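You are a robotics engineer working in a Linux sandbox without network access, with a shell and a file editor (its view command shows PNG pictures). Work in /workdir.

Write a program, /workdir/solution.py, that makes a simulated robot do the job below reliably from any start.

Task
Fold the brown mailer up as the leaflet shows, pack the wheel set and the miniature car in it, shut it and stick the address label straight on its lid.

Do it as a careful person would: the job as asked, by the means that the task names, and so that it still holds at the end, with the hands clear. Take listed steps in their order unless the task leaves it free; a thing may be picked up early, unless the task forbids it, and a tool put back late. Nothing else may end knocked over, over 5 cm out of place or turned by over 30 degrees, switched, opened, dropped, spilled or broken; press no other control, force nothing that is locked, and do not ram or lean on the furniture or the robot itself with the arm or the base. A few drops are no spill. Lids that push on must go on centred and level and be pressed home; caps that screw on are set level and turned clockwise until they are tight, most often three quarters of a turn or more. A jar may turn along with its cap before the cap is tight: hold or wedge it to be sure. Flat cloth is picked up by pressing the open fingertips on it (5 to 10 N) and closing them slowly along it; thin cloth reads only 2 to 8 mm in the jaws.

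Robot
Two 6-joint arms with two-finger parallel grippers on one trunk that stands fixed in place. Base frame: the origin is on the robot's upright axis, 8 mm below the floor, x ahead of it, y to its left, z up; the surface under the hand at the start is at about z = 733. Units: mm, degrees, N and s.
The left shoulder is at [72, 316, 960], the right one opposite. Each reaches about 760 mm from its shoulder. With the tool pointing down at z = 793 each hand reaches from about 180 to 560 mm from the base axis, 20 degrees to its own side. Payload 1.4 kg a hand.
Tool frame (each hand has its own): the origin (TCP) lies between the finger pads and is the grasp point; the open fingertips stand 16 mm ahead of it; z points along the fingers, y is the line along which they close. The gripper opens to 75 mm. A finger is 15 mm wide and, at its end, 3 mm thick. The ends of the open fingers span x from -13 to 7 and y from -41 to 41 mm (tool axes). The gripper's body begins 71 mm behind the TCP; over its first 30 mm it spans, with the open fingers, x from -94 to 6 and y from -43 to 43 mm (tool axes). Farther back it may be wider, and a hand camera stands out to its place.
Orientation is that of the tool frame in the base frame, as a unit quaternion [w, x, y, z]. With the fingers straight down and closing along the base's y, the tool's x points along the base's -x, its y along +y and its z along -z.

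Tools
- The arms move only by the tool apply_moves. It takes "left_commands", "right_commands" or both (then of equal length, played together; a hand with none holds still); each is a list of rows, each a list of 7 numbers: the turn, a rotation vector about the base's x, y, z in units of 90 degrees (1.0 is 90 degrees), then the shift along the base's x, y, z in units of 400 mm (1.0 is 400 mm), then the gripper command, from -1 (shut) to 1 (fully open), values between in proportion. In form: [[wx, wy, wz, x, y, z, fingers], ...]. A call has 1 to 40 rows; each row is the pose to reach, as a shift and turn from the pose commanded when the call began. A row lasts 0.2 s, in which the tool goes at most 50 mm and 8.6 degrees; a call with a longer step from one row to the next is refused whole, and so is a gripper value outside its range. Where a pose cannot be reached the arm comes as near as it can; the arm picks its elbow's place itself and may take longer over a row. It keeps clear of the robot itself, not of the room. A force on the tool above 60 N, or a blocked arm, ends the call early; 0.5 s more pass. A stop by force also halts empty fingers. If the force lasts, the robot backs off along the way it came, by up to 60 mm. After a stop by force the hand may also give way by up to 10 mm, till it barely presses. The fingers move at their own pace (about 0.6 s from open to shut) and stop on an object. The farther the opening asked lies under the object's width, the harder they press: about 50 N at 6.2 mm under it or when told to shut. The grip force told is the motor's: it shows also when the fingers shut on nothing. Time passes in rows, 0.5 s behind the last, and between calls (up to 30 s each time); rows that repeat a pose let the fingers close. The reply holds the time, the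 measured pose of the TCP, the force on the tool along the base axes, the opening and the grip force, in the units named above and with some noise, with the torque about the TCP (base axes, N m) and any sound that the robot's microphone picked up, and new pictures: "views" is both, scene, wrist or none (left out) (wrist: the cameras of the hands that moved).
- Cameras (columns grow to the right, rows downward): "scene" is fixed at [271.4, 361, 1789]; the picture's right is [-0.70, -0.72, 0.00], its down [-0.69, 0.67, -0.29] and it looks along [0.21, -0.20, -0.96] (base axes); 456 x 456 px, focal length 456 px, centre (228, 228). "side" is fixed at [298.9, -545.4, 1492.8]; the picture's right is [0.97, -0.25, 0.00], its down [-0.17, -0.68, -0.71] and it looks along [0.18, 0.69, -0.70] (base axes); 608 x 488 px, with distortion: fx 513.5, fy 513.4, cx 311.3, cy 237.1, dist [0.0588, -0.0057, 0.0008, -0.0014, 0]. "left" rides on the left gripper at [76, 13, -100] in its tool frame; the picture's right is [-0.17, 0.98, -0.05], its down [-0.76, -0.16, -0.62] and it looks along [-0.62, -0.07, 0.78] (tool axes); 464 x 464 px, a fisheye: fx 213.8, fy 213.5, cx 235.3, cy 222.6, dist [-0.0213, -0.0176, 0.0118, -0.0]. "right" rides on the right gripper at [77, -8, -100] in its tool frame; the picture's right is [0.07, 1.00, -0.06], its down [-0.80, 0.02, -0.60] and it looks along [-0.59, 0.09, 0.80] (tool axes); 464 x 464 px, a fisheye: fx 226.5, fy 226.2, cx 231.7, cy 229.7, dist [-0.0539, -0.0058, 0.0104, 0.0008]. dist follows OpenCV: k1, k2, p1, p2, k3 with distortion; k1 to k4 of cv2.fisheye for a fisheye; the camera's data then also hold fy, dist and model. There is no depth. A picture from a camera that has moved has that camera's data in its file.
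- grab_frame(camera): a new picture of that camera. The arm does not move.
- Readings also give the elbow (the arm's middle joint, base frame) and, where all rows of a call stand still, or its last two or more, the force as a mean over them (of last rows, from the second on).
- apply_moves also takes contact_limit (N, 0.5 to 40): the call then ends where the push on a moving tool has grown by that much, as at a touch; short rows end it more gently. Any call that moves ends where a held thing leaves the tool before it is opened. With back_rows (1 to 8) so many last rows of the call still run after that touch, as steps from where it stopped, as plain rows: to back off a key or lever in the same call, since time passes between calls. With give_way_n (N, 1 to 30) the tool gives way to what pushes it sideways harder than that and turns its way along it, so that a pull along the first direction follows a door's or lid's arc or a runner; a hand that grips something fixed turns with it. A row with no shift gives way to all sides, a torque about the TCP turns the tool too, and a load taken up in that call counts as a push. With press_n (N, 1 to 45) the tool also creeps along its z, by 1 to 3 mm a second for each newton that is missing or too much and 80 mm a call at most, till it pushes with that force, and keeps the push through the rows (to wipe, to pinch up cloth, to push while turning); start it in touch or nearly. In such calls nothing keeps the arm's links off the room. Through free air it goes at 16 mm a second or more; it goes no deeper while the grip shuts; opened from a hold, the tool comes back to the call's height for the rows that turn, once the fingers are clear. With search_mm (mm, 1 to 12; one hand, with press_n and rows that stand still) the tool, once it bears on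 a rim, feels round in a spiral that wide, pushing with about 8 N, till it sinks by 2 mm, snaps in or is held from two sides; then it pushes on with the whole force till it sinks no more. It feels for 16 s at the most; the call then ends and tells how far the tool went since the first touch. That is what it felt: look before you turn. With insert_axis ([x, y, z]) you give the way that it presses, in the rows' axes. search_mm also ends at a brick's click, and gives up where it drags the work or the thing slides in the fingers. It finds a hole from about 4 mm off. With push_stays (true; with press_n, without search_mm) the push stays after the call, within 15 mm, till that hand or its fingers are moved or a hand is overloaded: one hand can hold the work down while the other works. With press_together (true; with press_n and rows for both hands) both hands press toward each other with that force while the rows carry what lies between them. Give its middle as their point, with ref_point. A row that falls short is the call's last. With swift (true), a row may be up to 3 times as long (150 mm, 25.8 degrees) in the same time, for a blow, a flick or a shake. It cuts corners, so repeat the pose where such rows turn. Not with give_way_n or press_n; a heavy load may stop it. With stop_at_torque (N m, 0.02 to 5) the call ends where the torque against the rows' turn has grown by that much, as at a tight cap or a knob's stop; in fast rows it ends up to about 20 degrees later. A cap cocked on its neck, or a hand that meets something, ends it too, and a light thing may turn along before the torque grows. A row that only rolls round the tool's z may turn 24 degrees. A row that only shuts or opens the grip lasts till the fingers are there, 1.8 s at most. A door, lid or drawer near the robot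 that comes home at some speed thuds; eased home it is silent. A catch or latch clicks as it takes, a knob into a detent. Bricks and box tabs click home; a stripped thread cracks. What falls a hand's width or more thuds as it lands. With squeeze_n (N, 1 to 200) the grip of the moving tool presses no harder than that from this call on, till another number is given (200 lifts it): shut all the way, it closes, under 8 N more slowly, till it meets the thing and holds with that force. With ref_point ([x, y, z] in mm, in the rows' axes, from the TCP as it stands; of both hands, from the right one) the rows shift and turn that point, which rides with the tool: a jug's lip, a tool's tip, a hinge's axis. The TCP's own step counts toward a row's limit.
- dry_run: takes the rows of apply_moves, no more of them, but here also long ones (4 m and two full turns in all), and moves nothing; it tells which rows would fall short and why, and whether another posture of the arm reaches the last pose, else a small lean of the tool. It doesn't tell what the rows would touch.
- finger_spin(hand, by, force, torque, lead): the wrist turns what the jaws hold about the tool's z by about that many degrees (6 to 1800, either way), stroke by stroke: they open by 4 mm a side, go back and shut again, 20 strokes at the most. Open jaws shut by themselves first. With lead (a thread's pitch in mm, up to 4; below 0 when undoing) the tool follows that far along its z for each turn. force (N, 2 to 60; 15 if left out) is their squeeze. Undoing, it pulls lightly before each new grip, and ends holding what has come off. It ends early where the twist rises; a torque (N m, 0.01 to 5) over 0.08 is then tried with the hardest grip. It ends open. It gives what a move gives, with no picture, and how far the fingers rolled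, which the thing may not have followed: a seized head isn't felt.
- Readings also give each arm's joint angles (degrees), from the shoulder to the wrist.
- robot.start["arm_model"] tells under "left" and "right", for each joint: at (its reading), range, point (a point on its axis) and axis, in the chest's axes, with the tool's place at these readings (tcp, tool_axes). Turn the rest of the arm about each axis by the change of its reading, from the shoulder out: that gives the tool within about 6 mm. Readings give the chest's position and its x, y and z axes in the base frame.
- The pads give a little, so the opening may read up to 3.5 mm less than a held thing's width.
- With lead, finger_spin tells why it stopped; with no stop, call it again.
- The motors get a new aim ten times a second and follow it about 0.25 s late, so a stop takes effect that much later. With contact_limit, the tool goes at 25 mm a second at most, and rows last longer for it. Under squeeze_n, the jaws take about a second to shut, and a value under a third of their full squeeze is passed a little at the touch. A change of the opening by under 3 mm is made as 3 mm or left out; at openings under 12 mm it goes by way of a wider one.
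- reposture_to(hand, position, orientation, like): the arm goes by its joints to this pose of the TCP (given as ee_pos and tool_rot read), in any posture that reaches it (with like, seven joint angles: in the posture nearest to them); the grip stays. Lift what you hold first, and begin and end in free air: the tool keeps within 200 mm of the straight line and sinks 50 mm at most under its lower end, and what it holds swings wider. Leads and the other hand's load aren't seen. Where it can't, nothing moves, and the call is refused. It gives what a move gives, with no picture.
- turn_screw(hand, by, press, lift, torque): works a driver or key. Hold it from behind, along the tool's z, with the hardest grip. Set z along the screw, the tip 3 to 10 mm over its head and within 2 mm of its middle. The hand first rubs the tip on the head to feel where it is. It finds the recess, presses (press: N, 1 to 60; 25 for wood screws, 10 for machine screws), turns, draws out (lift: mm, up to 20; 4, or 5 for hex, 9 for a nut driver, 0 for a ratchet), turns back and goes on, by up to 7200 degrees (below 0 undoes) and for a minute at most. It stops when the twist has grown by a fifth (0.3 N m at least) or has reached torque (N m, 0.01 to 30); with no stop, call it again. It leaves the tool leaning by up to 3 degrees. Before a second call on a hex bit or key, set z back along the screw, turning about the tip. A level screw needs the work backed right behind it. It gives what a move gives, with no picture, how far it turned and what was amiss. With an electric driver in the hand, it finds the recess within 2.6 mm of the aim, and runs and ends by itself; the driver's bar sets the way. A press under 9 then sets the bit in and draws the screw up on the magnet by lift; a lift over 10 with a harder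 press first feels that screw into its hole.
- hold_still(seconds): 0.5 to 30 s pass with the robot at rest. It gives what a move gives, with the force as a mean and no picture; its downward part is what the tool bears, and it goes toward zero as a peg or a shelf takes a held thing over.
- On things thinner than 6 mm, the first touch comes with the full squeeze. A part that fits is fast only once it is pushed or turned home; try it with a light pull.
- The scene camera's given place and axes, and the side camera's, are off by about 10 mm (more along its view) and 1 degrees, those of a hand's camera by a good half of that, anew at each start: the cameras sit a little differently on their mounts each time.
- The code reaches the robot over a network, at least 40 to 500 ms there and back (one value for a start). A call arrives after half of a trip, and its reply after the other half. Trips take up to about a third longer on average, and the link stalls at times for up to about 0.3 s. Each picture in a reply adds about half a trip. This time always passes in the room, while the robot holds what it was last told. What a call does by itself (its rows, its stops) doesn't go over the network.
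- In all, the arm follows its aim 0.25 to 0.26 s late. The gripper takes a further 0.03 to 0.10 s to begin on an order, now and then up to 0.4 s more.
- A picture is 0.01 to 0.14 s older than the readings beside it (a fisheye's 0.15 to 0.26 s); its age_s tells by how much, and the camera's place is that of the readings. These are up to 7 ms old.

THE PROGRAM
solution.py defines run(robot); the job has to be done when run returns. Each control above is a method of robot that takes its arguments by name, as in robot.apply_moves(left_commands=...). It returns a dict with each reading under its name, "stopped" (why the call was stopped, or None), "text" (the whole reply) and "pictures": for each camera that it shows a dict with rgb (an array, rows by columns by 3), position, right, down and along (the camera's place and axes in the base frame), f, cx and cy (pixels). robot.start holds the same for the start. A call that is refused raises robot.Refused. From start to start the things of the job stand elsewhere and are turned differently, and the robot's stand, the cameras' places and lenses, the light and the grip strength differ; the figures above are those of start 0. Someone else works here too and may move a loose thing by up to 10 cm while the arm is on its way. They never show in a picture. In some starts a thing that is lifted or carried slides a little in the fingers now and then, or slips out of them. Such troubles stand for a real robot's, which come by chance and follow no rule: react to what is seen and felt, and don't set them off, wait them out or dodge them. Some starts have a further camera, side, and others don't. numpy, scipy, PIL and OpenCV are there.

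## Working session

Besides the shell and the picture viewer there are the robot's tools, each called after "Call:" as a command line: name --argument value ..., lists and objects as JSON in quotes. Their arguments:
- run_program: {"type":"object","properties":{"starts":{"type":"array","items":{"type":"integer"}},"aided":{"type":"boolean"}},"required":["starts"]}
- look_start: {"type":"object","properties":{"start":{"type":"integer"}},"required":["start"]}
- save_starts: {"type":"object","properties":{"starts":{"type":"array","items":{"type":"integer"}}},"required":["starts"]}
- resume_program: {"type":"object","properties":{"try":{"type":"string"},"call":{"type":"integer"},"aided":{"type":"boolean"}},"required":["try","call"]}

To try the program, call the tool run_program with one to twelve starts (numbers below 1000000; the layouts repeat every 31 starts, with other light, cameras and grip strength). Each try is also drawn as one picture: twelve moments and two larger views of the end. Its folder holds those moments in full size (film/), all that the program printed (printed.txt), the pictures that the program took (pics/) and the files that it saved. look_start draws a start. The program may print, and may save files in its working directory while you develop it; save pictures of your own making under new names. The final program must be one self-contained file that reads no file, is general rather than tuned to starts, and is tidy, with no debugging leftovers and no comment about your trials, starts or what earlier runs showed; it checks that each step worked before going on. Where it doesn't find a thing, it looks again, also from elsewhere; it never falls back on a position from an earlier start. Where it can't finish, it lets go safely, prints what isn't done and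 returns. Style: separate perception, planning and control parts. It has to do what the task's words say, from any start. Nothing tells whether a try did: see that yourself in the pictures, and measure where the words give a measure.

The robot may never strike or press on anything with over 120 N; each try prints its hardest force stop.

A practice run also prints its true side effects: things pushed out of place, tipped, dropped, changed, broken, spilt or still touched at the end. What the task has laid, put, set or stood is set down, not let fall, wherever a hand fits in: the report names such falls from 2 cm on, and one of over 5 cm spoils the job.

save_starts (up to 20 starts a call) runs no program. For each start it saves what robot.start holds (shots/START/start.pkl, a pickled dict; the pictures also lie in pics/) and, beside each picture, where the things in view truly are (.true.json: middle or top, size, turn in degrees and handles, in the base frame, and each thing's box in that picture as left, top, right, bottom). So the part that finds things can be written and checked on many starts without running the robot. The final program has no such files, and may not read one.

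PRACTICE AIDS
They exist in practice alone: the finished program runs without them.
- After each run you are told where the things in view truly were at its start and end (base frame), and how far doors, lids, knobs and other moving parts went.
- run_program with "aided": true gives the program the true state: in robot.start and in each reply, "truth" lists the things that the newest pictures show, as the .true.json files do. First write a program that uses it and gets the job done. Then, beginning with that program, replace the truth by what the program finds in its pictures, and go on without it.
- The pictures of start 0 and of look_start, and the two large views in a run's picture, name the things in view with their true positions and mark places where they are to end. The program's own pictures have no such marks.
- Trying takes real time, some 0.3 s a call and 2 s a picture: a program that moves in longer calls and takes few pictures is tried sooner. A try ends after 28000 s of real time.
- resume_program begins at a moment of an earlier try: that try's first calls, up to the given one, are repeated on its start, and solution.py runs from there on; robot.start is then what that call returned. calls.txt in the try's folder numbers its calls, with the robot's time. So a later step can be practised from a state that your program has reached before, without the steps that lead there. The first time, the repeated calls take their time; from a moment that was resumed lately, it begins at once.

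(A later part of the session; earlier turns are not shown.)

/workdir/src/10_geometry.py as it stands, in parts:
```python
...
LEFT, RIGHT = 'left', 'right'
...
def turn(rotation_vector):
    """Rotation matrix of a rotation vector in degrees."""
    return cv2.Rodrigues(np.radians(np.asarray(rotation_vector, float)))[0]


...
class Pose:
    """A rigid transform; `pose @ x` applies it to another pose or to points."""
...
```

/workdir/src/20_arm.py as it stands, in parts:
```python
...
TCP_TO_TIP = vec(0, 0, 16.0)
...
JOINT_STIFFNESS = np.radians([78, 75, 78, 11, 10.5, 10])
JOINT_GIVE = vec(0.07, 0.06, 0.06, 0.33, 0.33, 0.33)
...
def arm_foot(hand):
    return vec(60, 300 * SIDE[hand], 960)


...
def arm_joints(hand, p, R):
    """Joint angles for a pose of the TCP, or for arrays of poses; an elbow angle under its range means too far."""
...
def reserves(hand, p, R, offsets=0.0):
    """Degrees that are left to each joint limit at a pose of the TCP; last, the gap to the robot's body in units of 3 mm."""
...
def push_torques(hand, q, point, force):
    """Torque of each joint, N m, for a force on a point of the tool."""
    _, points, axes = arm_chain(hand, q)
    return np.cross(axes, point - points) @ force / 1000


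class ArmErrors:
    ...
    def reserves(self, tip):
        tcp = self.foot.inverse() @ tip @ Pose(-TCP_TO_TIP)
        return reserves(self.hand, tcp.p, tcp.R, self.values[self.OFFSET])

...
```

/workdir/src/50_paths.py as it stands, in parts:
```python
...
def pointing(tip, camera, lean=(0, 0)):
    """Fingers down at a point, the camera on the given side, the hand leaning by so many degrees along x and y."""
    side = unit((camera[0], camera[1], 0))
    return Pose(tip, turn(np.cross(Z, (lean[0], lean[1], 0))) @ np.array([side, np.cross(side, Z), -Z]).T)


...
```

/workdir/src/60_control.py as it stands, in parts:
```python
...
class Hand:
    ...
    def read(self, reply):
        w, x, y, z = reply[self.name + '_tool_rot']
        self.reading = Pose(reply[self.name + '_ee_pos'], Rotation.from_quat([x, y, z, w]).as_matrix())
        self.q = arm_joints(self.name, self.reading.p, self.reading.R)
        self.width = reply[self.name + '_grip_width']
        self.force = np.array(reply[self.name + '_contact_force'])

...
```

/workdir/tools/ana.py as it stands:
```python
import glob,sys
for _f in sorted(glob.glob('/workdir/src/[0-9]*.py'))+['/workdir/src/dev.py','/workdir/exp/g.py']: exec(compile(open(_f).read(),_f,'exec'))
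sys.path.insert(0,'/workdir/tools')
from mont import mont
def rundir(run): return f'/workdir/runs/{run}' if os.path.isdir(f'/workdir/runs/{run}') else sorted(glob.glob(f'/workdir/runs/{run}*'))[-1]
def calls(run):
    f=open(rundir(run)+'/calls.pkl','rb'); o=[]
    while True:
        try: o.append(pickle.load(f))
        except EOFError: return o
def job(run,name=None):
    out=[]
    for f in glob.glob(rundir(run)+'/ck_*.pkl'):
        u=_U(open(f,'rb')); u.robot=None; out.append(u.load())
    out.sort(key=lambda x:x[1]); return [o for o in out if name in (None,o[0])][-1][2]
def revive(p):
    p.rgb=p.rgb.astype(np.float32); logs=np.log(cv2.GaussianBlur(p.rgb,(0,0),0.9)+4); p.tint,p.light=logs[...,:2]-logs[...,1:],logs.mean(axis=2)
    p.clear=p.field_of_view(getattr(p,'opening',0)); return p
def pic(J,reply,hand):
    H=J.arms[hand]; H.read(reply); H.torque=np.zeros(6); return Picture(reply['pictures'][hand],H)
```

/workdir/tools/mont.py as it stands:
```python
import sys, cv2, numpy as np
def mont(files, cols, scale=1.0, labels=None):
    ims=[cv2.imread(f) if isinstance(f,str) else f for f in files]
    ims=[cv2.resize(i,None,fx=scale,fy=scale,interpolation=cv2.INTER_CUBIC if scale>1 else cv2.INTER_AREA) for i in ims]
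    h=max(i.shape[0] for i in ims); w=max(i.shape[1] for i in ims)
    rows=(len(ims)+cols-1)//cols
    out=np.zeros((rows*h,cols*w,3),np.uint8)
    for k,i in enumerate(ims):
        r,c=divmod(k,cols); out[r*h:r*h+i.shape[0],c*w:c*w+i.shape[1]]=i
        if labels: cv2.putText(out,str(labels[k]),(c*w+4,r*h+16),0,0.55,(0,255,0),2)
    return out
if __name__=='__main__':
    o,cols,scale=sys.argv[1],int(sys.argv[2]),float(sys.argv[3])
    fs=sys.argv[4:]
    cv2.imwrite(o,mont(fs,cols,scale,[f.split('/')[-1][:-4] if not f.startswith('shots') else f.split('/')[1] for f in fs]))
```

```bash
cd /workdir && cat > /tmp/e.py <<'E'
exec(open('/workdir/tools/ana.py').read())
def comp(hand,pose):
    q=arm_joints(hand,pose@-TCP_TO_TIP,pose.R); Jm=np.array([push_torques(hand,q,pose.p,e) for e in np.eye(3)])
    return 1000*Jm@np.diag(np.radians(JOINT_GIVE+1/JOINT_STIFFNESS))@Jm.T
for reach in (260,320,380,440,480,520,560,600,640):
    p=arm_foot(LEFT)+(reach,0,-230); o=[]
    for L,psi,cs in product(range(0,56,5),range(-180,180,15),(1,-1)):
        d=turn(psi*Z)@-X; pose=pointing(p,cs*np.cross(d,Z),L*d); t=pose@Pose(-TCP_TO_TIP)
        if reserves(LEFT,t.p,t.R).min()>6:
            c=comp(LEFT,pose); o.append((round(c[2,2]/np.linalg.norm(c[2,:2]),2),L,psi,cs))
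    cur=[x for x in o if x[2] in (0,-180) and x[3]==(1 if x[2]==0 else -1)]
    print(reach,'best',[tuple(map(float,x)) for x in sorted(o)[-1:]+sorted(x for x in o if x[1]<=35)[-1:]],'radial',' '.join('%d:%.1f'%(x[1]*(1 if x[2]==0 else -1),x[0]) for x in sorted(cur,key=lambda x:x[1]*(1 if x[2]==0 else -1)) if x[1]%10==0))
E
python3 /tmp/e.py | sed 's/\.0,/,/g'
```

```text
260 best [(8.27, 10, 120, 1.0), (8.27, 10, 120, 1.0)] radial -40:1.5 -30:1.4 -20:1.6 -10:1.9 0:0.8 0:0.8 10:0.5 20:0.5 30:0.6
320 best [(9.87, 10, 135, 1.0), (9.87, 10, 135, 1.0)] radial -30:2.0 -20:2.7 -10:2.1 0:0.9 0:0.9 10:0.7 20:0.6 30:0.7 40:0.9
380 best [(38.09, 15, 135, 1.0), (38.09, 15, 135, 1.0)] radial -20:4.2 -10:2.3 0:1.1 0:1.1 10:0.8 20:0.8 30:0.8 40:0.9 50:1.2
440 best [(18.2, 15, 135, 1.0), (18.2, 15, 135, 1.0)] radial -10:2.6 0:1.3 0:1.3 10:1.0 20:0.9 30:0.9 40:1.0 50:1.2
480 best [(3.23, 5, 135, 1.0), (3.23, 5, 135, 1.0)] radial -10:2.9 0:1.5 0:1.5 10:1.1 20:1.0 30:1.0 40:1.1 50:1.3
520 best [(2.46, 55, 60, 1.0), (1.81, 35, 60, 1.0)] radial 0:1.7 0:1.7 10:1.2 20:1.1 30:1.1 40:1.2 50:1.4
560 best [(2.67, 55, 60, 1.0), (1.64, 35, 45, 1.0)] radial 10:1.4 20:1.2 30:1.2 40:1.3 50:1.4
600 best [(2.26, 55, 45, 1.0), (1.56, 35, 30, 1.0)] radial 20:1.4 30:1.3 40:1.4 50:1.5
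640 best [(2.03, 55, 30, 1.0), (1.56, 35, 15, 1.0)] radial 30:1.4 40:1.5 50:1.6
```

```bash
cd /workdir && wc -l src/*.py exp/g.py && cat src/10_geometry.py src/20_arm.py
```

```text
   121 src/10_geometry.py
   136 src/20_arm.py
   114 src/30_mailer.py
    38 src/35_things.py
    93 src/40_camera.py
   140 src/42_fit.py
   102 src/44_track.py
   121 src/46_site.py
    64 src/50_paths.py
   281 src/52_folds.py
   137 src/54_goods.py
   157 src/56_stations.py
   177 src/60_control.py
   541 src/70_job.py
    37 src/base0.py
    92 src/dev.py
    33 src/kin0.py
    54 exp/g.py
  2438 total
import re
from contextlib import contextmanager, suppress
from copy import copy
from functools import cached_property
from itertools import product

import cv2
import numpy as np
from scipy.ndimage import minimum_filter
from scipy.optimize import least_squares
from scipy.spatial import ConvexHull, cKDTree
from scipy.spatial.transform import Rotation

# =====================================================================================================
# Geometry
# =====================================================================================================

X, Y, Z = np.eye(3)
LEFT, RIGHT = 'left', 'right'
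HANDS = (LEFT, RIGHT)
SIDE = {LEFT: 1, RIGHT: -1}
OTHER = {LEFT: RIGHT, RIGHT: LEFT}


class Failure(Exception):
    """A step that could not be done."""


class Mishap(Exception):
    """A move that went wrong; the step may be tried again."""


def vec(*values):
    return np.array(values, float)


def unit(v):
    v = np.asarray(v, float)
    return v / (np.linalg.norm(v, axis=-1, keepdims=True) + 1e-12)


def cos(degrees):
    return np.cos(np.radians(degrees))


def sin(degrees):
    return np.sin(np.radians(degrees))


def bearing(v):
    return np.degrees(np.arctan2(v[1], v[0]))


def wrap(degrees, period=360.0):
    return (degrees + period / 2) % period - period / 2


def turn(rotation_vector):
    """Rotation matrix of a rotation vector in degrees."""
    return cv2.Rodrigues(np.radians(np.asarray(rotation_vector, float)))[0]


def turn_vector(matrix):
    return np.degrees(Rotation.from_matrix(matrix).as_rotvec())


class Pose:
    """A rigid transform; `pose @ x` applies it to another pose or to points."""

    def __init__(self, p=(0, 0, 0), R=None):
        self.p = np.array(p, float)
        self.R = np.eye(3) if R is None else R

    def __matmul__(self, other):
        if isinstance(other, Pose):
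            return Pose(self.R @ other.p + self.p, self.R @ other.R)
        return np.asarray(other, float) @ self.R.T + self.p

    def inverse(self):
        return Pose(-self.R.T @ self.p, self.R.T)

    def shifted(self, by):
        return Pose(self.p + by, self.R)

    def toward(self, other, share):
        return Pose(self.p + share * (other.p - self.p), turn(share * turn_vector(other.R @ self.R.T)) @ self.R)

    def gap(self, other):
        """Distance and angle to another pose."""
        return np.linalg.norm(other.p - self.p), np.linalg.norm(turn_vector(other.R @ self.R.T))

    @property
    def yaw(self):
        return bearing(self.R[:, 0])


def level_pose(x, y, z, yaw):
    return Pose((x, y, z), turn(yaw * Z))


def level_grid(frame, half_x, half_y, step):
    """Points of a level plane round the origin of a frame, x along the rows of the array and y along its columns."""
    xs, ys = np.meshgrid(np.arange(-half_x, half_x + 1e-6, step), np.arange(-half_y, half_y + 1e-6, step), indexing='ij')
    return frame @ np.stack([xs, ys, np.zeros_like(xs)], axis=-1)


def box_distance(points, half_size):
    """How far points are from a box round the origin; below zero inside."""
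    beyond = np.abs(points) - half_size
    return np.linalg.norm(np.maximum(beyond, 0), axis=-1) + np.minimum(beyond.max(axis=-1), 0)


def nudged(pose, change):
    """The pose, shifted and turned in its own axes."""
    return pose @ Pose(change[:3], turn(change[3:]))


def difference(pose, other):
    """The nudge that leads from one pose to the other."""
    change = pose.inverse() @ other
    return np.r_[change.p, np.degrees(cv2.Rodrigues(change.R)[0][:, 0])]

# =====================================================================================================
# Models: the arms
# =====================================================================================================

SHOULDER_OFFSET, UPPER_ARM, FOREARM, FOREARM_OFFSET, WRIST = 20.0, 264.1, 245.0, 59.9, 73.8
WRIST_TO_TCP = vec(44.0, 0, 166.5)
TCP_TO_TIP = vec(0, 0, 16.0)
JOINT_RANGE = np.array([[-148, 173], [-88, 118], [2, 175], [-88, 88], [2, 178], [-118, 118]], float)
STRETCHED_ELBOW, JOINT_RESERVE = 28.0, 4.0
JOINT_STIFFNESS = np.radians([78, 75, 78, 11, 10.5, 10])
JOINT_GIVE = vec(0.07, 0.06, 0.06, 0.33, 0.33, 0.33)
JOINT_FRICTION = vec(0.12, 0.22, 0.25, 0.21, 0.2, 0.15)
BODY = ((vec(0, 0, 838), vec(152, 447, 29)), (vec(0, 0, 1006), vec(105, 270, 50)))
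OPEN = 75.0
CAMERA_HULL = np.array([(92, y, z) for y in (-28, 28) for z in (-108, -150)], float)


def arm_foot(hand):
    return vec(60, 300 * SIDE[hand], 960)


def arm_chain(hand, q):
    """Pose of the TCP, and a point and the axis of each joint, at the joint angles q."""
    s = SIDE[hand]
    r1 = turn(-s * q[0] * Z)
    r2, r3, r4 = (r1 @ turn(pitch * Y) for pitch in np.cumsum(q[1:4]))
    r5 = r4 @ turn(-s * (q[4] - 90) * X)
    r6 = r5 @ turn(-s * q[5] * Z)
    points = np.cumsum([arm_foot(hand), r1[:, 0] * SHOULDER_OFFSET, r2[:, 2] * UPPER_ARM,
                        r3 @ (-FOREARM_OFFSET, 0, FOREARM), r4[:, 2] * WRIST, np.zeros(3)], axis=0)
    axes = np.array([-s * Z, r1[:, 1], r1[:, 1], r1[:, 1], -s * r4[:, 0], -s * r5[:, 2]])
    return Pose(points[4] + r6 @ WRIST_TO_TCP, r6), points, axes


def arm_joints(hand, p, R):
    """Joint angles for a pose of the TCP, or for arrays of poses; an elbow angle under its range means too far."""
    s = SIDE[hand]
    x, y, z = np.moveaxis(p - R @ WRIST_TO_TCP - arm_foot(hand), -1, 0)
    yaw = np.arctan2(y, x)
    aside = np.cos(yaw)[..., None] * R[..., 1, :] - np.sin(yaw)[..., None] * R[..., 0, :]
    pitch = np.arctan2(np.cos(yaw) * R[..., 0, 2] + np.sin(yaw) * R[..., 1, 2], R[..., 2, 2]) % (2 * np.pi)
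    out = np.hypot(x, y) - SHOULDER_OFFSET - WRIST * np.sin(pitch)
    up = z - WRIST * np.cos(pitch)
    fore = np.hypot(FOREARM, FOREARM_OFFSET)
    stretch = (out ** 2 + up ** 2 - UPPER_ARM ** 2 - fore ** 2) / (2 * UPPER_ARM * fore)
    bend = np.arccos(np.clip(stretch, -1, 1))
    shoulder = np.arctan2(out, up) - np.arctan2(fore * np.sin(bend), UPPER_ARM + fore * np.cos(bend))
    elbow = bend + np.arctan2(FOREARM_OFFSET, FOREARM) - np.maximum(stretch - 1, 0)
    return np.degrees(np.stack([-s * yaw, shoulder, elbow, pitch - shoulder - elbow,
                                np.pi / 2 + s * np.arcsin(np.clip(aside[..., 2], -1, 1)),
                                -s * np.arctan2(aside[..., 0], aside[..., 1])], axis=-1))


def reserves(hand, p, R, offsets=0.0):
    """Degrees that are left to each joint limit at a pose of the TCP; last, the gap to the robot's body in units of 3 mm."""
    q = arm_joints(hand, p, R) - offsets
    yaw, pitch, wrist = -SIDE[hand] * q[..., 0], q[..., 1:4].sum(axis=-1), p - R @ WRIST_TO_TCP
    forearm = wrist - WRIST * np.stack([sin(pitch) * cos(yaw), sin(pitch) * sin(yaw), cos(pitch)], axis=-1)
    balls = ((forearm, 56), (wrist, 39), (p + R @ vec(-44, 0, -74), 70), (p + R @ vec(84, 0, -137), 20))
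    gap = np.min([box_distance(centre - middle, half) - radius for centre, radius in balls for middle, half in BODY], axis=0)
    return np.concatenate([q - JOINT_RANGE[:, 0], JOINT_RANGE[:, 1] - q, q[..., 2:3] - STRETCHED_ELBOW, gap[..., None] / 3], axis=-1)


def gripper_hull(opening):
    """Outer points of the fingers and of the gripper's body, from the point between the fingertips, in tool axes."""
    half = opening / 2
    corners = [(7, half + 2.4, 0), (-7, half + 2.4, 0), (-26, half + 7, 20), (7, half + 13, 40), (-46, half + 13, 40),
               (-70, half + 15, 55), (7, 32, 70), (-100, 30, 65), (7, 62, 78), (-44, 66, 75), (-95, 62, 78), (7, 62, 102),
               (-95, 62, 102), (-12, 32, 200), (-76, 32, 200)]
    return np.array([(x, side * y, -back) for x, y, back in corners for side in (-1, 1)], float)


def gravity_torques(hand, q):
    """Rough torque of the arm's own weight at each joint, N m."""
    tcp, points, axes = arm_chain(hand, q)
    centres = np.vstack([(points[1:4] + points[2:5]) / 2, points[4] + 20 * tcp.R[:, 2], points[4] + 85 * tcp.R[:, 2]])
    weights = vec(1.3, 1.0, 0.45, 0.4, 0.55) * 9.81e-3
    carried = np.arange(1, 6)[None, :] >= np.arange(6)[:, None]
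    levers = ((centres[None] - points[:, None]) * (carried * weights)[..., None]).sum(axis=1)
    return levers[:, 0] * axes[:, 1] - levers[:, 1] * axes[:, 0]


def push_torques(hand, q, point, force):
    """Torque of each joint, N m, for a force on a point of the tool."""
    _, points, axes = arm_chain(hand, q)
    return np.cross(axes, point - points) @ force / 1000


class ArmErrors:
    """How an arm and its camera truly stand, against what its motors read."""

    OFFSET, SAG, PLAY, FOOT, LEAN, EYE = (slice(a, b) for a, b in ((0, 6), (6, 12), (12, 18), (18, 21), (21, 23), (23, 29)))
    TYPICAL = np.r_[np.zeros(6), 0, 0.05, 0.05, 0.25, 0.1, 0, 0.13, 0.0, 0.0, 0.05, 0.07, 0.09,
                    np.zeros(4), -0.5, np.zeros(6)]
    SPREAD = np.r_[0.7, 0.7, 0.7, 2.5, 2.5, 2.5, 1e-3, 0.04, 0.06, 0.3, 0.4, 1e-3, np.full(6, 0.06),
                   5, 4, 3, 0.25, 0.3, 3.5, 3.5, 8, 0.35, 0.35, 0.35]

    def __init__(self, hand, values=None):
        self.hand = hand
        self.values = self.TYPICAL.copy() if values is None else values
        lean = turn(np.r_[self.values[self.LEAN], 0])
        self.foot = Pose(arm_foot(hand) - lean @ arm_foot(hand) + self.values[self.FOOT], lean)
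        self.eye = Pose(self.values[self.EYE][:3], turn(self.values[self.EYE][3:]))

    def joint_errors(self, load, heading):
        return self.values[self.OFFSET] + self.values[self.SAG] * load - self.values[self.PLAY] * heading

    def true_tcp(self, q, heading, load=None):
        """True pose of the TCP at read joint angles; heading is the way each joint last moved."""
        load = gravity_torques(self.hand, q) if load is None else load
        return self.foot @ arm_chain(self.hand, q + self.joint_errors(load, heading))[0]

    def true_joints(self, tip):
        tcp = self.foot.inverse() @ tip @ Pose(-TCP_TO_TIP)
        return arm_joints(self.hand, tcp.p, tcp.R)

    def reserves(self, tip):
        tcp = self.foot.inverse() @ tip @ Pose(-TCP_TO_TIP)
        return reserves(self.hand, tcp.p, tcp.R, self.values[self.OFFSET])

    def within_reach(self, tip):
        """The pose itself, or turned about the fingertips as little as the joints and the body ask for."""
        if self.reserves(tip).min() >= JOINT_RESERVE:
            return tip

        def misfit(lean):
            return np.r_[lean, 8 * np.minimum(self.reserves(Pose(tip.p, turn(lean) @ tip.R)) - JOINT_RESERVE, 0)]

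        outward = np.cross(unit((tip.p - arm_foot(self.hand)) * (1, 1, 0)), Z)
        first = next((lean for lean in range(2, 70, 4)
                      if self.true_joints(Pose(tip.p, turn(lean * outward) @ tip.R))[2] > STRETCHED_ELBOW), 0)
        leaning = Pose(tip.p, turn(least_squares(misfit, first * outward, max_nfev=15).x) @ tip.R)
        if self.reserves(leaning)[:-1].min() < 1:
            raise Failure('the %s hand cannot reach %s' % (self.hand, tip.p.round()))
        return leaning
```

```bash
cd /workdir && cat src/60_control.py
```

```text
# =====================================================================================================
# Control
# =====================================================================================================

ROW_TIME, MAX_ROWS, ROW_LIMITS = 0.2, 40, (49.0, 8.2)


class Hand:
    """One arm: what it was told and what it reads. Poses are those of the point between the fingertips."""

    def __init__(self, name, reply):
        self.name = name
        self.errors = ArmErrors(name)
        self.heading, self.torque = np.zeros(6), np.zeros(6)
        self.read(reply)
        self.step = Step(self.tip, min(self.width, OPEN))
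        self.take_reading_as_aim()
        self.in_doubt = False

    def read(self, reply):
        w, x, y, z = reply[self.name + '_tool_rot']
        self.reading = Pose(reply[self.name + '_ee_pos'], Rotation.from_quat([x, y, z, w]).as_matrix())
        self.q = arm_joints(self.name, self.reading.p, self.reading.R)
        self.width = reply[self.name + '_grip_width']
        self.force = np.array(reply[self.name + '_contact_force'])

    def take_reading_as_aim(self):
        self.command, self.torque, self.in_doubt = self.reading, np.zeros(6), True
        self.recalibrate(self.errors)

    def recalibrate(self, errors):
        self.errors = errors
        self.step = Step(self.tip, self.step.grip)
        self.aimed_q = self.errors.true_joints(self.aim)

    @property
    def aim(self):
        return self.step.pose

    @property
    def loaded_q(self):
        return self.q - JOINT_GIVE * self.torque

    @property
    def tip(self):
        return self.errors.true_tcp(self.loaded_q, self.heading) @ Pose(TCP_TO_TIP)

    def halfway(self, start, goal):
        """The middle of a wide turn, on the side on which the wrist can make it."""
        step = start.toward(goal, 0.5)
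        q = sum(self.errors.true_joints(self.errors.within_reach(end.pose)) for end in (start, goal)) / 2
        return Step(Pose(step.pose.p, arm_chain(self.name, q)[0].R), step.grip)

    def command_for(self, step):
        """The TCP pose to ask for: each joint is led by its friction and by the torque that the push needs."""
        q = self.errors.true_joints(self.errors.within_reach(step.pose))
        self.heading, self.aimed_q = np.clip(self.heading + (q - self.aimed_q) / 0.4, -1, 1), q
        self.torque = push_torques(self.name, q, step.pose @ (0, 0, -step.behind), step.push)
        q = q - self.errors.joint_errors(gravity_torques(self.name, q), self.heading) + JOINT_GIVE * self.torque
        self.step = step
        self.command = arm_chain(self.name, q + JOINT_FRICTION * self.heading + self.torque / JOINT_STIFFNESS)[0]
        return Step(self.command, step.grip)


class Arms:
    """Plays fingertip paths on one or both arms."""

    def __init__(self, robot):
        self.robot, self.sounds = robot, ''
        self.hands = {name: Hand(name, robot.start) for name in HANDS}

    def __getitem__(self, name):
        return self.hands[name]

    def move(self, paths, speed=BRISK, rest=0, snap=False, views=None, carrying=False, **options):
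        """paths: for each hand a list of steps or poses; the lists are played in step.

        Card that slips through the fingers stops a call too; unless something is being carried the path goes on.
        """
        for name in paths if snap else ():
            last = self[name].step
            self[name].step = Step(last.pose, paths[name][0].grip, last.push, last.behind)
        states = {name: dict(vars(hand)) for name, hand in self.hands.items()}
        try:
            return self.follow(paths, speed, rest, views, carrying, options)
        except (self.robot.Refused, Failure) as error:
            for name, hand in self.hands.items():
                if hand.reading is states[name]['reading']:
                    vars(hand).update(states[name])
                else:
                    hand.take_reading_as_aim()
            raise Mishap(str(error))

    def follow(self, paths, speed, rest, views, carrying, options):
        before = {name: Step(self[name].command, self[name].step.grip) for name in HANDS}
        goals = [{name: self[name].command_for(steps[name]) for name in paths} for steps in self.sample(paths, speed, rest)]
        origin = before
        while True:
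            goals = self.within_limits(origin, goals)
            pictures = {'views': views} if views and len(goals) <= MAX_ROWS else {}
            reply = self.play(origin, goals[:MAX_ROWS], **options, **pictures)
            stopped = reply['stopped']
            if stopped and ('left the tool' not in stopped or carrying):
                for hand in self.hands.values():
                    hand.take_reading_as_aim()
                raise Mishap(stopped)
            if stopped:
                origin = {name: Step(self[name].reading, {**before, **goals[0]}[name].grip) for name in HANDS}
                row = int(re.search(r'row (\d+)', stopped).group(1))
                goals = [{**before, **goal} for goal in goals[min(row, len(goals)) - 1:]]
            elif len(goals) > MAX_ROWS:
                origin, goals = goals[MAX_ROWS - 1], goals[MAX_ROWS:]
            else:
                return reply

    @staticmethod
    def within_limits(origin, goals):
        rows = [origin]
        for goal in goals:
            last = rows[-1]
            count = 1 + int(max(max(np.divide(last[name].pose.gap(goal[name].pose), ROW_LIMITS)) for name in goal))
            rows += [{name: last[name].toward(goal[name], k / count) for name in goal} for k in range(1, count + 1)]
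        return rows[1:]

    def sample(self, paths, speed, rest):
        now = {name: self[name].step for name in paths}
        rows = []
        for index in range(max(map(len, paths.values()))):
            goal = dict(now)
            for name, path in paths.items():
                if index < len(path):
                    step = path[index] if isinstance(path[index], Step) else Step(path[index])
                    goal[name] = Step(step.pose, now[name].grip if step.grip is None else step.grip, step.push, step.behind)
            if max(now[name].pose.gap(goal[name].pose)[1] for name in paths) > 100:
                halfway = {name: self[name].halfway(now[name], goal[name]) for name in paths}
                rows += self.stretch(now, halfway, speed)
                now = halfway
            rows += self.stretch(now, goal, speed)
            now = goal
        return rows + rows[-1:] * rest

    @staticmethod
    def stretch(start, goal, speed):
        limits = (speed * ROW_TIME, min(7.0, speed * ROW_TIME * 0.6), 5.0)
        sizes = [(*start[name].pose.gap(goal[name].pose), np.linalg.norm(goal[name].push - start[name].push)) for name in goal]
        count = max(1, int(np.ceil(np.divide(sizes, limits).max() - 1e-6)))
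        return [{name: start[name].toward(goal[name], k / count) for name in goal} for k in range(1, count + 1)]

    def play(self, origin, commands, **options):
        def row(start, step):
            return np.r_[turn_vector(step.pose.R @ start.R.T) / 90, (step.pose.p - start.p) / 400,
                         np.clip(2 * step.grip / OPEN - 1, -1, 1)].tolist()

        rows = {name + '_commands': [row(origin[name].pose, steps[name]) for steps in commands] for name in commands[0]}
        reply = self.robot.apply_moves(**rows, **options)
        self.take(reply)
        if 'out of reach' in reply['text']:
            raise Failure('a hand could not reach its place')
        return reply

    def take(self, reply):
        self.sounds += ''.join(re.findall('heard.*', reply['text']))
        for hand in self.hands.values():
            hand.read(reply)
            hand.in_doubt |= bool(reply['stopped'])

    def settle(self, name):
        """After a stop the commanded pose is known only roughly; in free air it can be set anew."""
        hand = self[name]
        if hand.in_doubt:
            x, y, z, w = Rotation.from_matrix(hand.command.R).as_quat()
            with suppress(self.robot.Refused):
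                reply = self.robot.reposture_to(hand=name, position=hand.command.p.tolist(), orientation=[w, x, y, z])
                hand.in_doubt = False
                self.take(reply)
```

```bash
cd /workdir && sed -n 1,290p src/70_job.py
```

```text
# =====================================================================================================
# The job: looking and moving
# =====================================================================================================

class Worker:
    """Knows the arms and what has been seen so far; looks at things and plays moves."""

    def __init__(self, robot):
        self.robot, self.arms = robot, Arms(robot)
        self.calibration, self.palettes = Calibration(), {}
        self.mailer, self.table, self.goods = None, None, {}
        self.hold = None

    @property
    def table_height(self):
        return self.mailer.pose.p[2] if self.mailer else USUAL_TABLE_HEIGHT

    def play(self, moves, frame=None):
        for move in moves:
            self.arms.move({move.hand: [step.within(frame or self.mailer.pose) for step in move.steps]}, **move.options)
            if self.arms[move.hand].tip.gap(self.arms[move.hand].aim)[0] > 25:
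                raise Mishap('the %s hand did not get to its place' % move.hand)

    def retire(self, *hands):
        self.arms.move({hand: [Step(resting(hand, self.table_height), 0)] for hand in hands}, FAST)

    def let_go(self, hand, height=95, grip=None):
        """Eases off, opens to the given width and rises to that height over the table."""
        pose = self.arms[hand].aim
        self.arms.move({hand: [pose, Step(pose, grip)]}, SLOW, rest=2 if grip else 0, squeeze_n=FULL_SQUEEZE)
        self.arms.move({hand: [pose.shifted(max(self.table_height + height - pose.p[2], 0) * Z)]}, BRISK)

    def take_hold(self, moves):
        """Holds the mailer in this way, unless it is held so already."""
        if self.hold is not moves:
            self.release_hold()
            self.play(moves)
            self.hold = moves

    def release_hold(self, height=95):
        if self.hold:
            pinching = any('squeeze_n' in move.options for move in self.hold)
            hand, self.hold = self.hold[0].hand, None
            self.let_go(hand, height, 36 if pinching else None)

    @staticmethod
    def tries(complaint, count=3):
        yield from range(count)
        raise Failure(complaint)

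    @contextmanager
    def guarded(self):
        """After a mishap both hands come clear, so that the step can be looked at and tried again."""
        try:
            yield
        except Mishap as mishap:
            print('Backing off:', mishap)
            self.come_clear()

    def come_clear(self):
        """Both hands stop pushing where they are, open, rise (over the lid, if it is in their way home) and retire."""
        self.hold = None
        lid_in_the_way = self.mailer and abs(wrap(self.mailer.pose.yaw - FACING)) > 40
        with suppress(Mishap):
            self.arms.move({hand: [self.arms[hand].tip] for hand in HANDS}, SLOW)
        for hand in HANDS:
            with suppress(Mishap):
                self.let_go(hand, 260 if lid_in_the_way else 130, min(OPEN, self.arms[hand].width + 25))
        for hand in HANDS + HANDS[:1]:
            with suppress(Mishap):
                self.retire(hand)
                self.arms.settle(hand)

    def look(self, views):
        """Takes the hands to these poses and gives their pictures."""
        if any(self.arms[hand].in_doubt for hand in views):
            self.arms.move({hand: [pose] for hand, pose in views.items()}, FAST)
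            for hand in views:
                self.arms.settle(hand)
        reply = self.arms.move({hand: [Step(pose, 0)] for hand, pose in views.items()}, FAST, rest=2, views='wrist')
        return [self.picture(hand, reply) for hand in views]

    def picture(self, hand, reply=None):
        if not reply or hand not in reply['pictures']:
            reply = self.robot.grab_frame(camera=hand)
        return Picture(reply['pictures'][hand], self.arms[hand])

    def look_down_at(self, hand, target, distance, lean=15):
        homeward = unit((arm_foot(hand) - target)[:2])
        return self.look({hand: viewing(self.arms[hand].errors, target, distance, homeward, -lean * homeward)})[0]

    def inspect(self, hands, target, expected=None, spread=25):
        """Measures the mailer anew; the panels in `expected` have been bent to about these angles."""
        expected = expected or {}
        before = {name: int(self.mailer.angles.get(name, 0)) for name in expected}
        ranges = {name: (min(before[name], angle - spread), max(before[name], angle + spread)) for name, angle in expected.items()}
        leans = ((-18, 28), (4, 46)) if expected else ((-15, 28),)
        for attempt in self.tries('the mailer could not be made out'):
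            pictures = []
            for ahead, aside in leans:
                pictures += self.look({hand: viewing(self.arms[hand].errors, self.mailer.pose @ target, 210 + 35 * attempt, -X,
                                                     (ahead - 8 * attempt, (aside - 4 * attempt) * SIDE[hand])) for hand in hands})
            fit = self.fit(pictures, self.mailer.folded(expected), ranges)
            if fit.good:
                self.mailer = fit.mailer
                return self.mailer.angles

    def fit(self, pictures, expected, ranges):
        return MailerFit(pictures, self.palettes, expected, ranges)

    def sight_blank(self, picture):
        """A sighting of the flat blank, near where it is thought to be or else anywhere; None if it doesn't show."""
        for search in (False, True) if picture.hand in self.palettes else (True,):
            blank = search_blank(picture, self.table_height) if search else self.mailer
            palette = self.palettes.get(picture.hand) or Palette(picture, blank)
            sighting = Sighting(picture, palette, blank)
            if sighting.good:
                self.palettes[picture.hand], self.mailer = palette, blank
                return sighting
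        return None

    def find_blank(self):
        for hand, x, y in ((RIGHT, 440, 20), (LEFT, 460, 180), (RIGHT, 420, -160), (LEFT, 560, 60)):
            self.retire(OTHER[hand])
            if self.sight_blank(self.look_down_at(hand, vec(x, y, self.table_height), 300)):
                return
        raise Failure('the flat mailer was not found')

    def calibrate(self, views, distance):
        """Looks at the flat blank from many sides; this tells the errors of the arms and where it lies."""
        for _ in self.tries('the pictures of the flat mailer do not agree'):
            pictures, sightings = [], []
            for hand in (RIGHT, LEFT):
                self.retire(OTHER[hand])
                for view in calibration_views(self.arms[hand].errors, self.mailer, views, distance):
                    with self.guarded():
                        pictures += self.look({hand: view})
                        sightings.append(self.sight_blank(pictures[-1]))
            shift = self.calibration.add(self.mailer.pose, [sighting for sighting in sightings if sighting])
            if shift:
                break
            self.find_blank()
        self.mailer = Mailer(self.calibration.places[-1])
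        for hand in HANDS:
            self.arms[hand].recalibrate(self.calibration.errors[hand])
        for picture in pictures:
            picture.pose = picture.posture.camera_pose(self.calibration.errors[picture.hand])
        for thing in [self.table, self.table.feeder, *self.goods.values()] if self.table else ():
            thing.pose = shift @ thing.pose
        return pictures

    def locate_feeder(self, near):
        for attempt in self.tries('the label feeder was not found', 4):
            spot = near + ((0, 0, 0), (0, 0, 0), (80, -120, 0), (-60, -150, 0))[attempt]
            picture = self.look_down_at(RIGHT, spot + FEEDER_SIZE[2] * Z, 200 if attempt else 170)
            feeder, score = search_feeder([picture], self.palettes, spot, 260)
            if score > 0.45:
                return feeder

    def locate_label(self):
        for attempt in self.tries('there is no label on the feeder'):
            self.table.feeder = self.locate_feeder(self.table.feeder.pose.p)
            guess = self.table.feeder.pose @ Pose(LABEL_ON_FEEDER)
            label, share = fit_label(self.look_down_at(RIGHT, guess.p, 90 + 30 * attempt, 0), guess)
            if share > 0.5:
                return label

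    def sight_label(self, expected):
        """The label against its place on the lid, or None; seen from over the middle, a bend doesn't seem a skew."""
        for height in (170, 200):
            picture, = self.look({LEFT: self.mailer.pose @ pointing((46, 70, height), (-0.6, -0.8))})
            fit = self.fit([picture], self.mailer, {})
            place = (fit.mailer if fit.good else self.mailer).pose @ LABEL_PLACE
            label, share = fit_label(picture, place @ expected)
            print('label', difference(place @ expected, label), share)
            if share > 0.55:
                return place.inverse() @ label
        return None

    def locate_good(self, name):
        """Looks closely at where a good was last seen, and round the left of the table if it isn't there."""
        spots = [self.table.pose @ spot for spot in ((130, -150, 0), (360, -150, 0), (130, -400, 0), (360, -400, 0), (200, -600, 0))]
        spots = ([self.goods[name].pose.p] if name in self.goods else []) + spots
        for _ in self.tries('the %s was not found' % name, len(spots)):
            spot = spots.pop(0)
            height = 280 if np.linalg.norm(spot - self.mailer.pose.p) < 240 and self.mailer.angles else 170
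            good = find_good(name, self.look_down_at(LEFT, spot, height), self.palettes[LEFT], self.table, spot, 250)
            if good:
                self.goods[name] = good
                if np.linalg.norm(good.pose.p - spot) < 60:
                    return good
                spots.insert(0, good.pose.p)


# =====================================================================================================
# The job: its steps
# =====================================================================================================

class Job(Worker):
    def __init__(self, robot):
        super().__init__(robot)
        self.loads, self.stations = {}, {}

    def survey(self):
        self.find_blank()
        pictures = self.calibrate(FIRST_VIEWS, 250)
        pictures.append(self.look_down_at(LEFT, self.mailer.pose.p + (40, 300, 0), 260))
        feeder = self.locate_feeder(search_feeder(pictures, self.palettes, self.mailer.pose.p + (60, -350, 0), 320)[0].pose.p)
        self.table = find_table(pictures, self.palettes, self.mailer, feeder)
        self.plan()
        for name in PACKING_PLACES:
            for picture in pictures[::-1]:
                good = find_good(name, picture, self.palettes[picture.hand], self.table, self.table.pose @ (230, -250, 0), 330)
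                if good:
                    self.goods[name] = good
                    break
            else:
                self.locate_good(name)

    def plan(self):
        places = [level_pose(x, y, self.table_height, yaw) @ LABEL_PLACE for x, y, yaw in ((430, 80, FACING), (460, 140, FACING + 10))]
        self.loads = workloads(plan_pinch(self.arms[RIGHT].errors, self.table.feeder.pose @ Pose(LABEL_ON_FEEDER), places))
        self.stations = plan_stations(self.loads, self.table)

    def others(self, name):
        return [good for other, good in self.goods.items() if other != name]

    def pick_up(self, name):
        """Takes a good in the left hand and lifts it a little."""
        reserve = JOINT_RESERVE
        for _ in self.tries('the %s could not be picked up' % name, 6):
            good = self.locate_good(name)
            grasp = plan_grasp(self.arms[LEFT].errors, good, self.others(name), reserve)
            with self.guarded():
                if not grasp:
                    self.play(rake(good), Pose())
                    continue
                self.play(take_good(grasp), Pose())
                if self.arms[LEFT].width > 0.5 * good.size[1]:
                    self.arms.move({LEFT: [grasp.pose.shifted(15 * Z)]}, SLOW, carrying=True)
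                    return grasp
                self.let_go(LEFT, grip=grasp.opening)
            reserve += 1

    def carry(self, path, goal):
        """Carries the held good along a path and sets it down."""
        self.arms.move({LEFT: path}, BRISK, carrying=True)
        if self.arms[LEFT].width < 10:
            raise Mishap('the hand is empty')
        self.play(set_good_down(goal, self.arms[LEFT].width), Pose())

    def swept(self, route=()):
        """Where on the table the mailer or a hand will pass."""
        hulls = [self.stations[name] @ load.hull[load.hull[:, 2] < 35] for name, load in self.loads.items()]
        return cKDTree(np.vstack([pose @ FLAT_OUTLINE for pose in route] + hulls)[:, :2])

    def park(self, name, grasp, swept):
        place = plan_parking(self.goods[name], self.others(name), swept, self.table)
        with self.guarded():
            self.carry([pose.shifted(28 * Z) for pose in (grasp.pose, place @ grasp.hold)], place @ grasp.hold)
            self.goods[name].pose = place

    def clear_the_way(self, route):
        swept = self.swept(route)
        for _ in self.tries('the goods could not be set aside', 6):
            blocking = [name for name, good in self.goods.items() if swept.query(good.footprint()[:, :2])[0].min() < 14]
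            if not blocking:
                return
            name = min(blocking, key=lambda name: np.linalg.norm(self.goods[name].pose.p - arm_foot(LEFT)))
            self.retire(RIGHT)
            self.park(name, self.pick_up(name), swept)
            self.locate_good(name)

    def is_at(self, station):
        """Whether the mailer stands about as well as at a station."""
        load, goal = self.loads[station], self.stations[station]
        goal.p[2] = self.table_height
        return np.all(np.less(self.mailer.pose.gap(goal), (15, 4))) or load.cost(self.mailer.pose, self.table) < load.cost(goal, self.table) + 2

    def slide_blank(self):
        for _ in self.tries('the flat mailer could not be slid into place', 9):
            if self.is_at('long walls'):
                break
            strokes = plan_strokes(self.mailer.pose, self.stations['long walls'], self.table)
            self.clear_the_way([pose for _, route in strokes for pose in route])
            with self.guarded():
                self.stroke(*strokes[0])
            self.inspect(HANDS, BALANCE_POINT)
```

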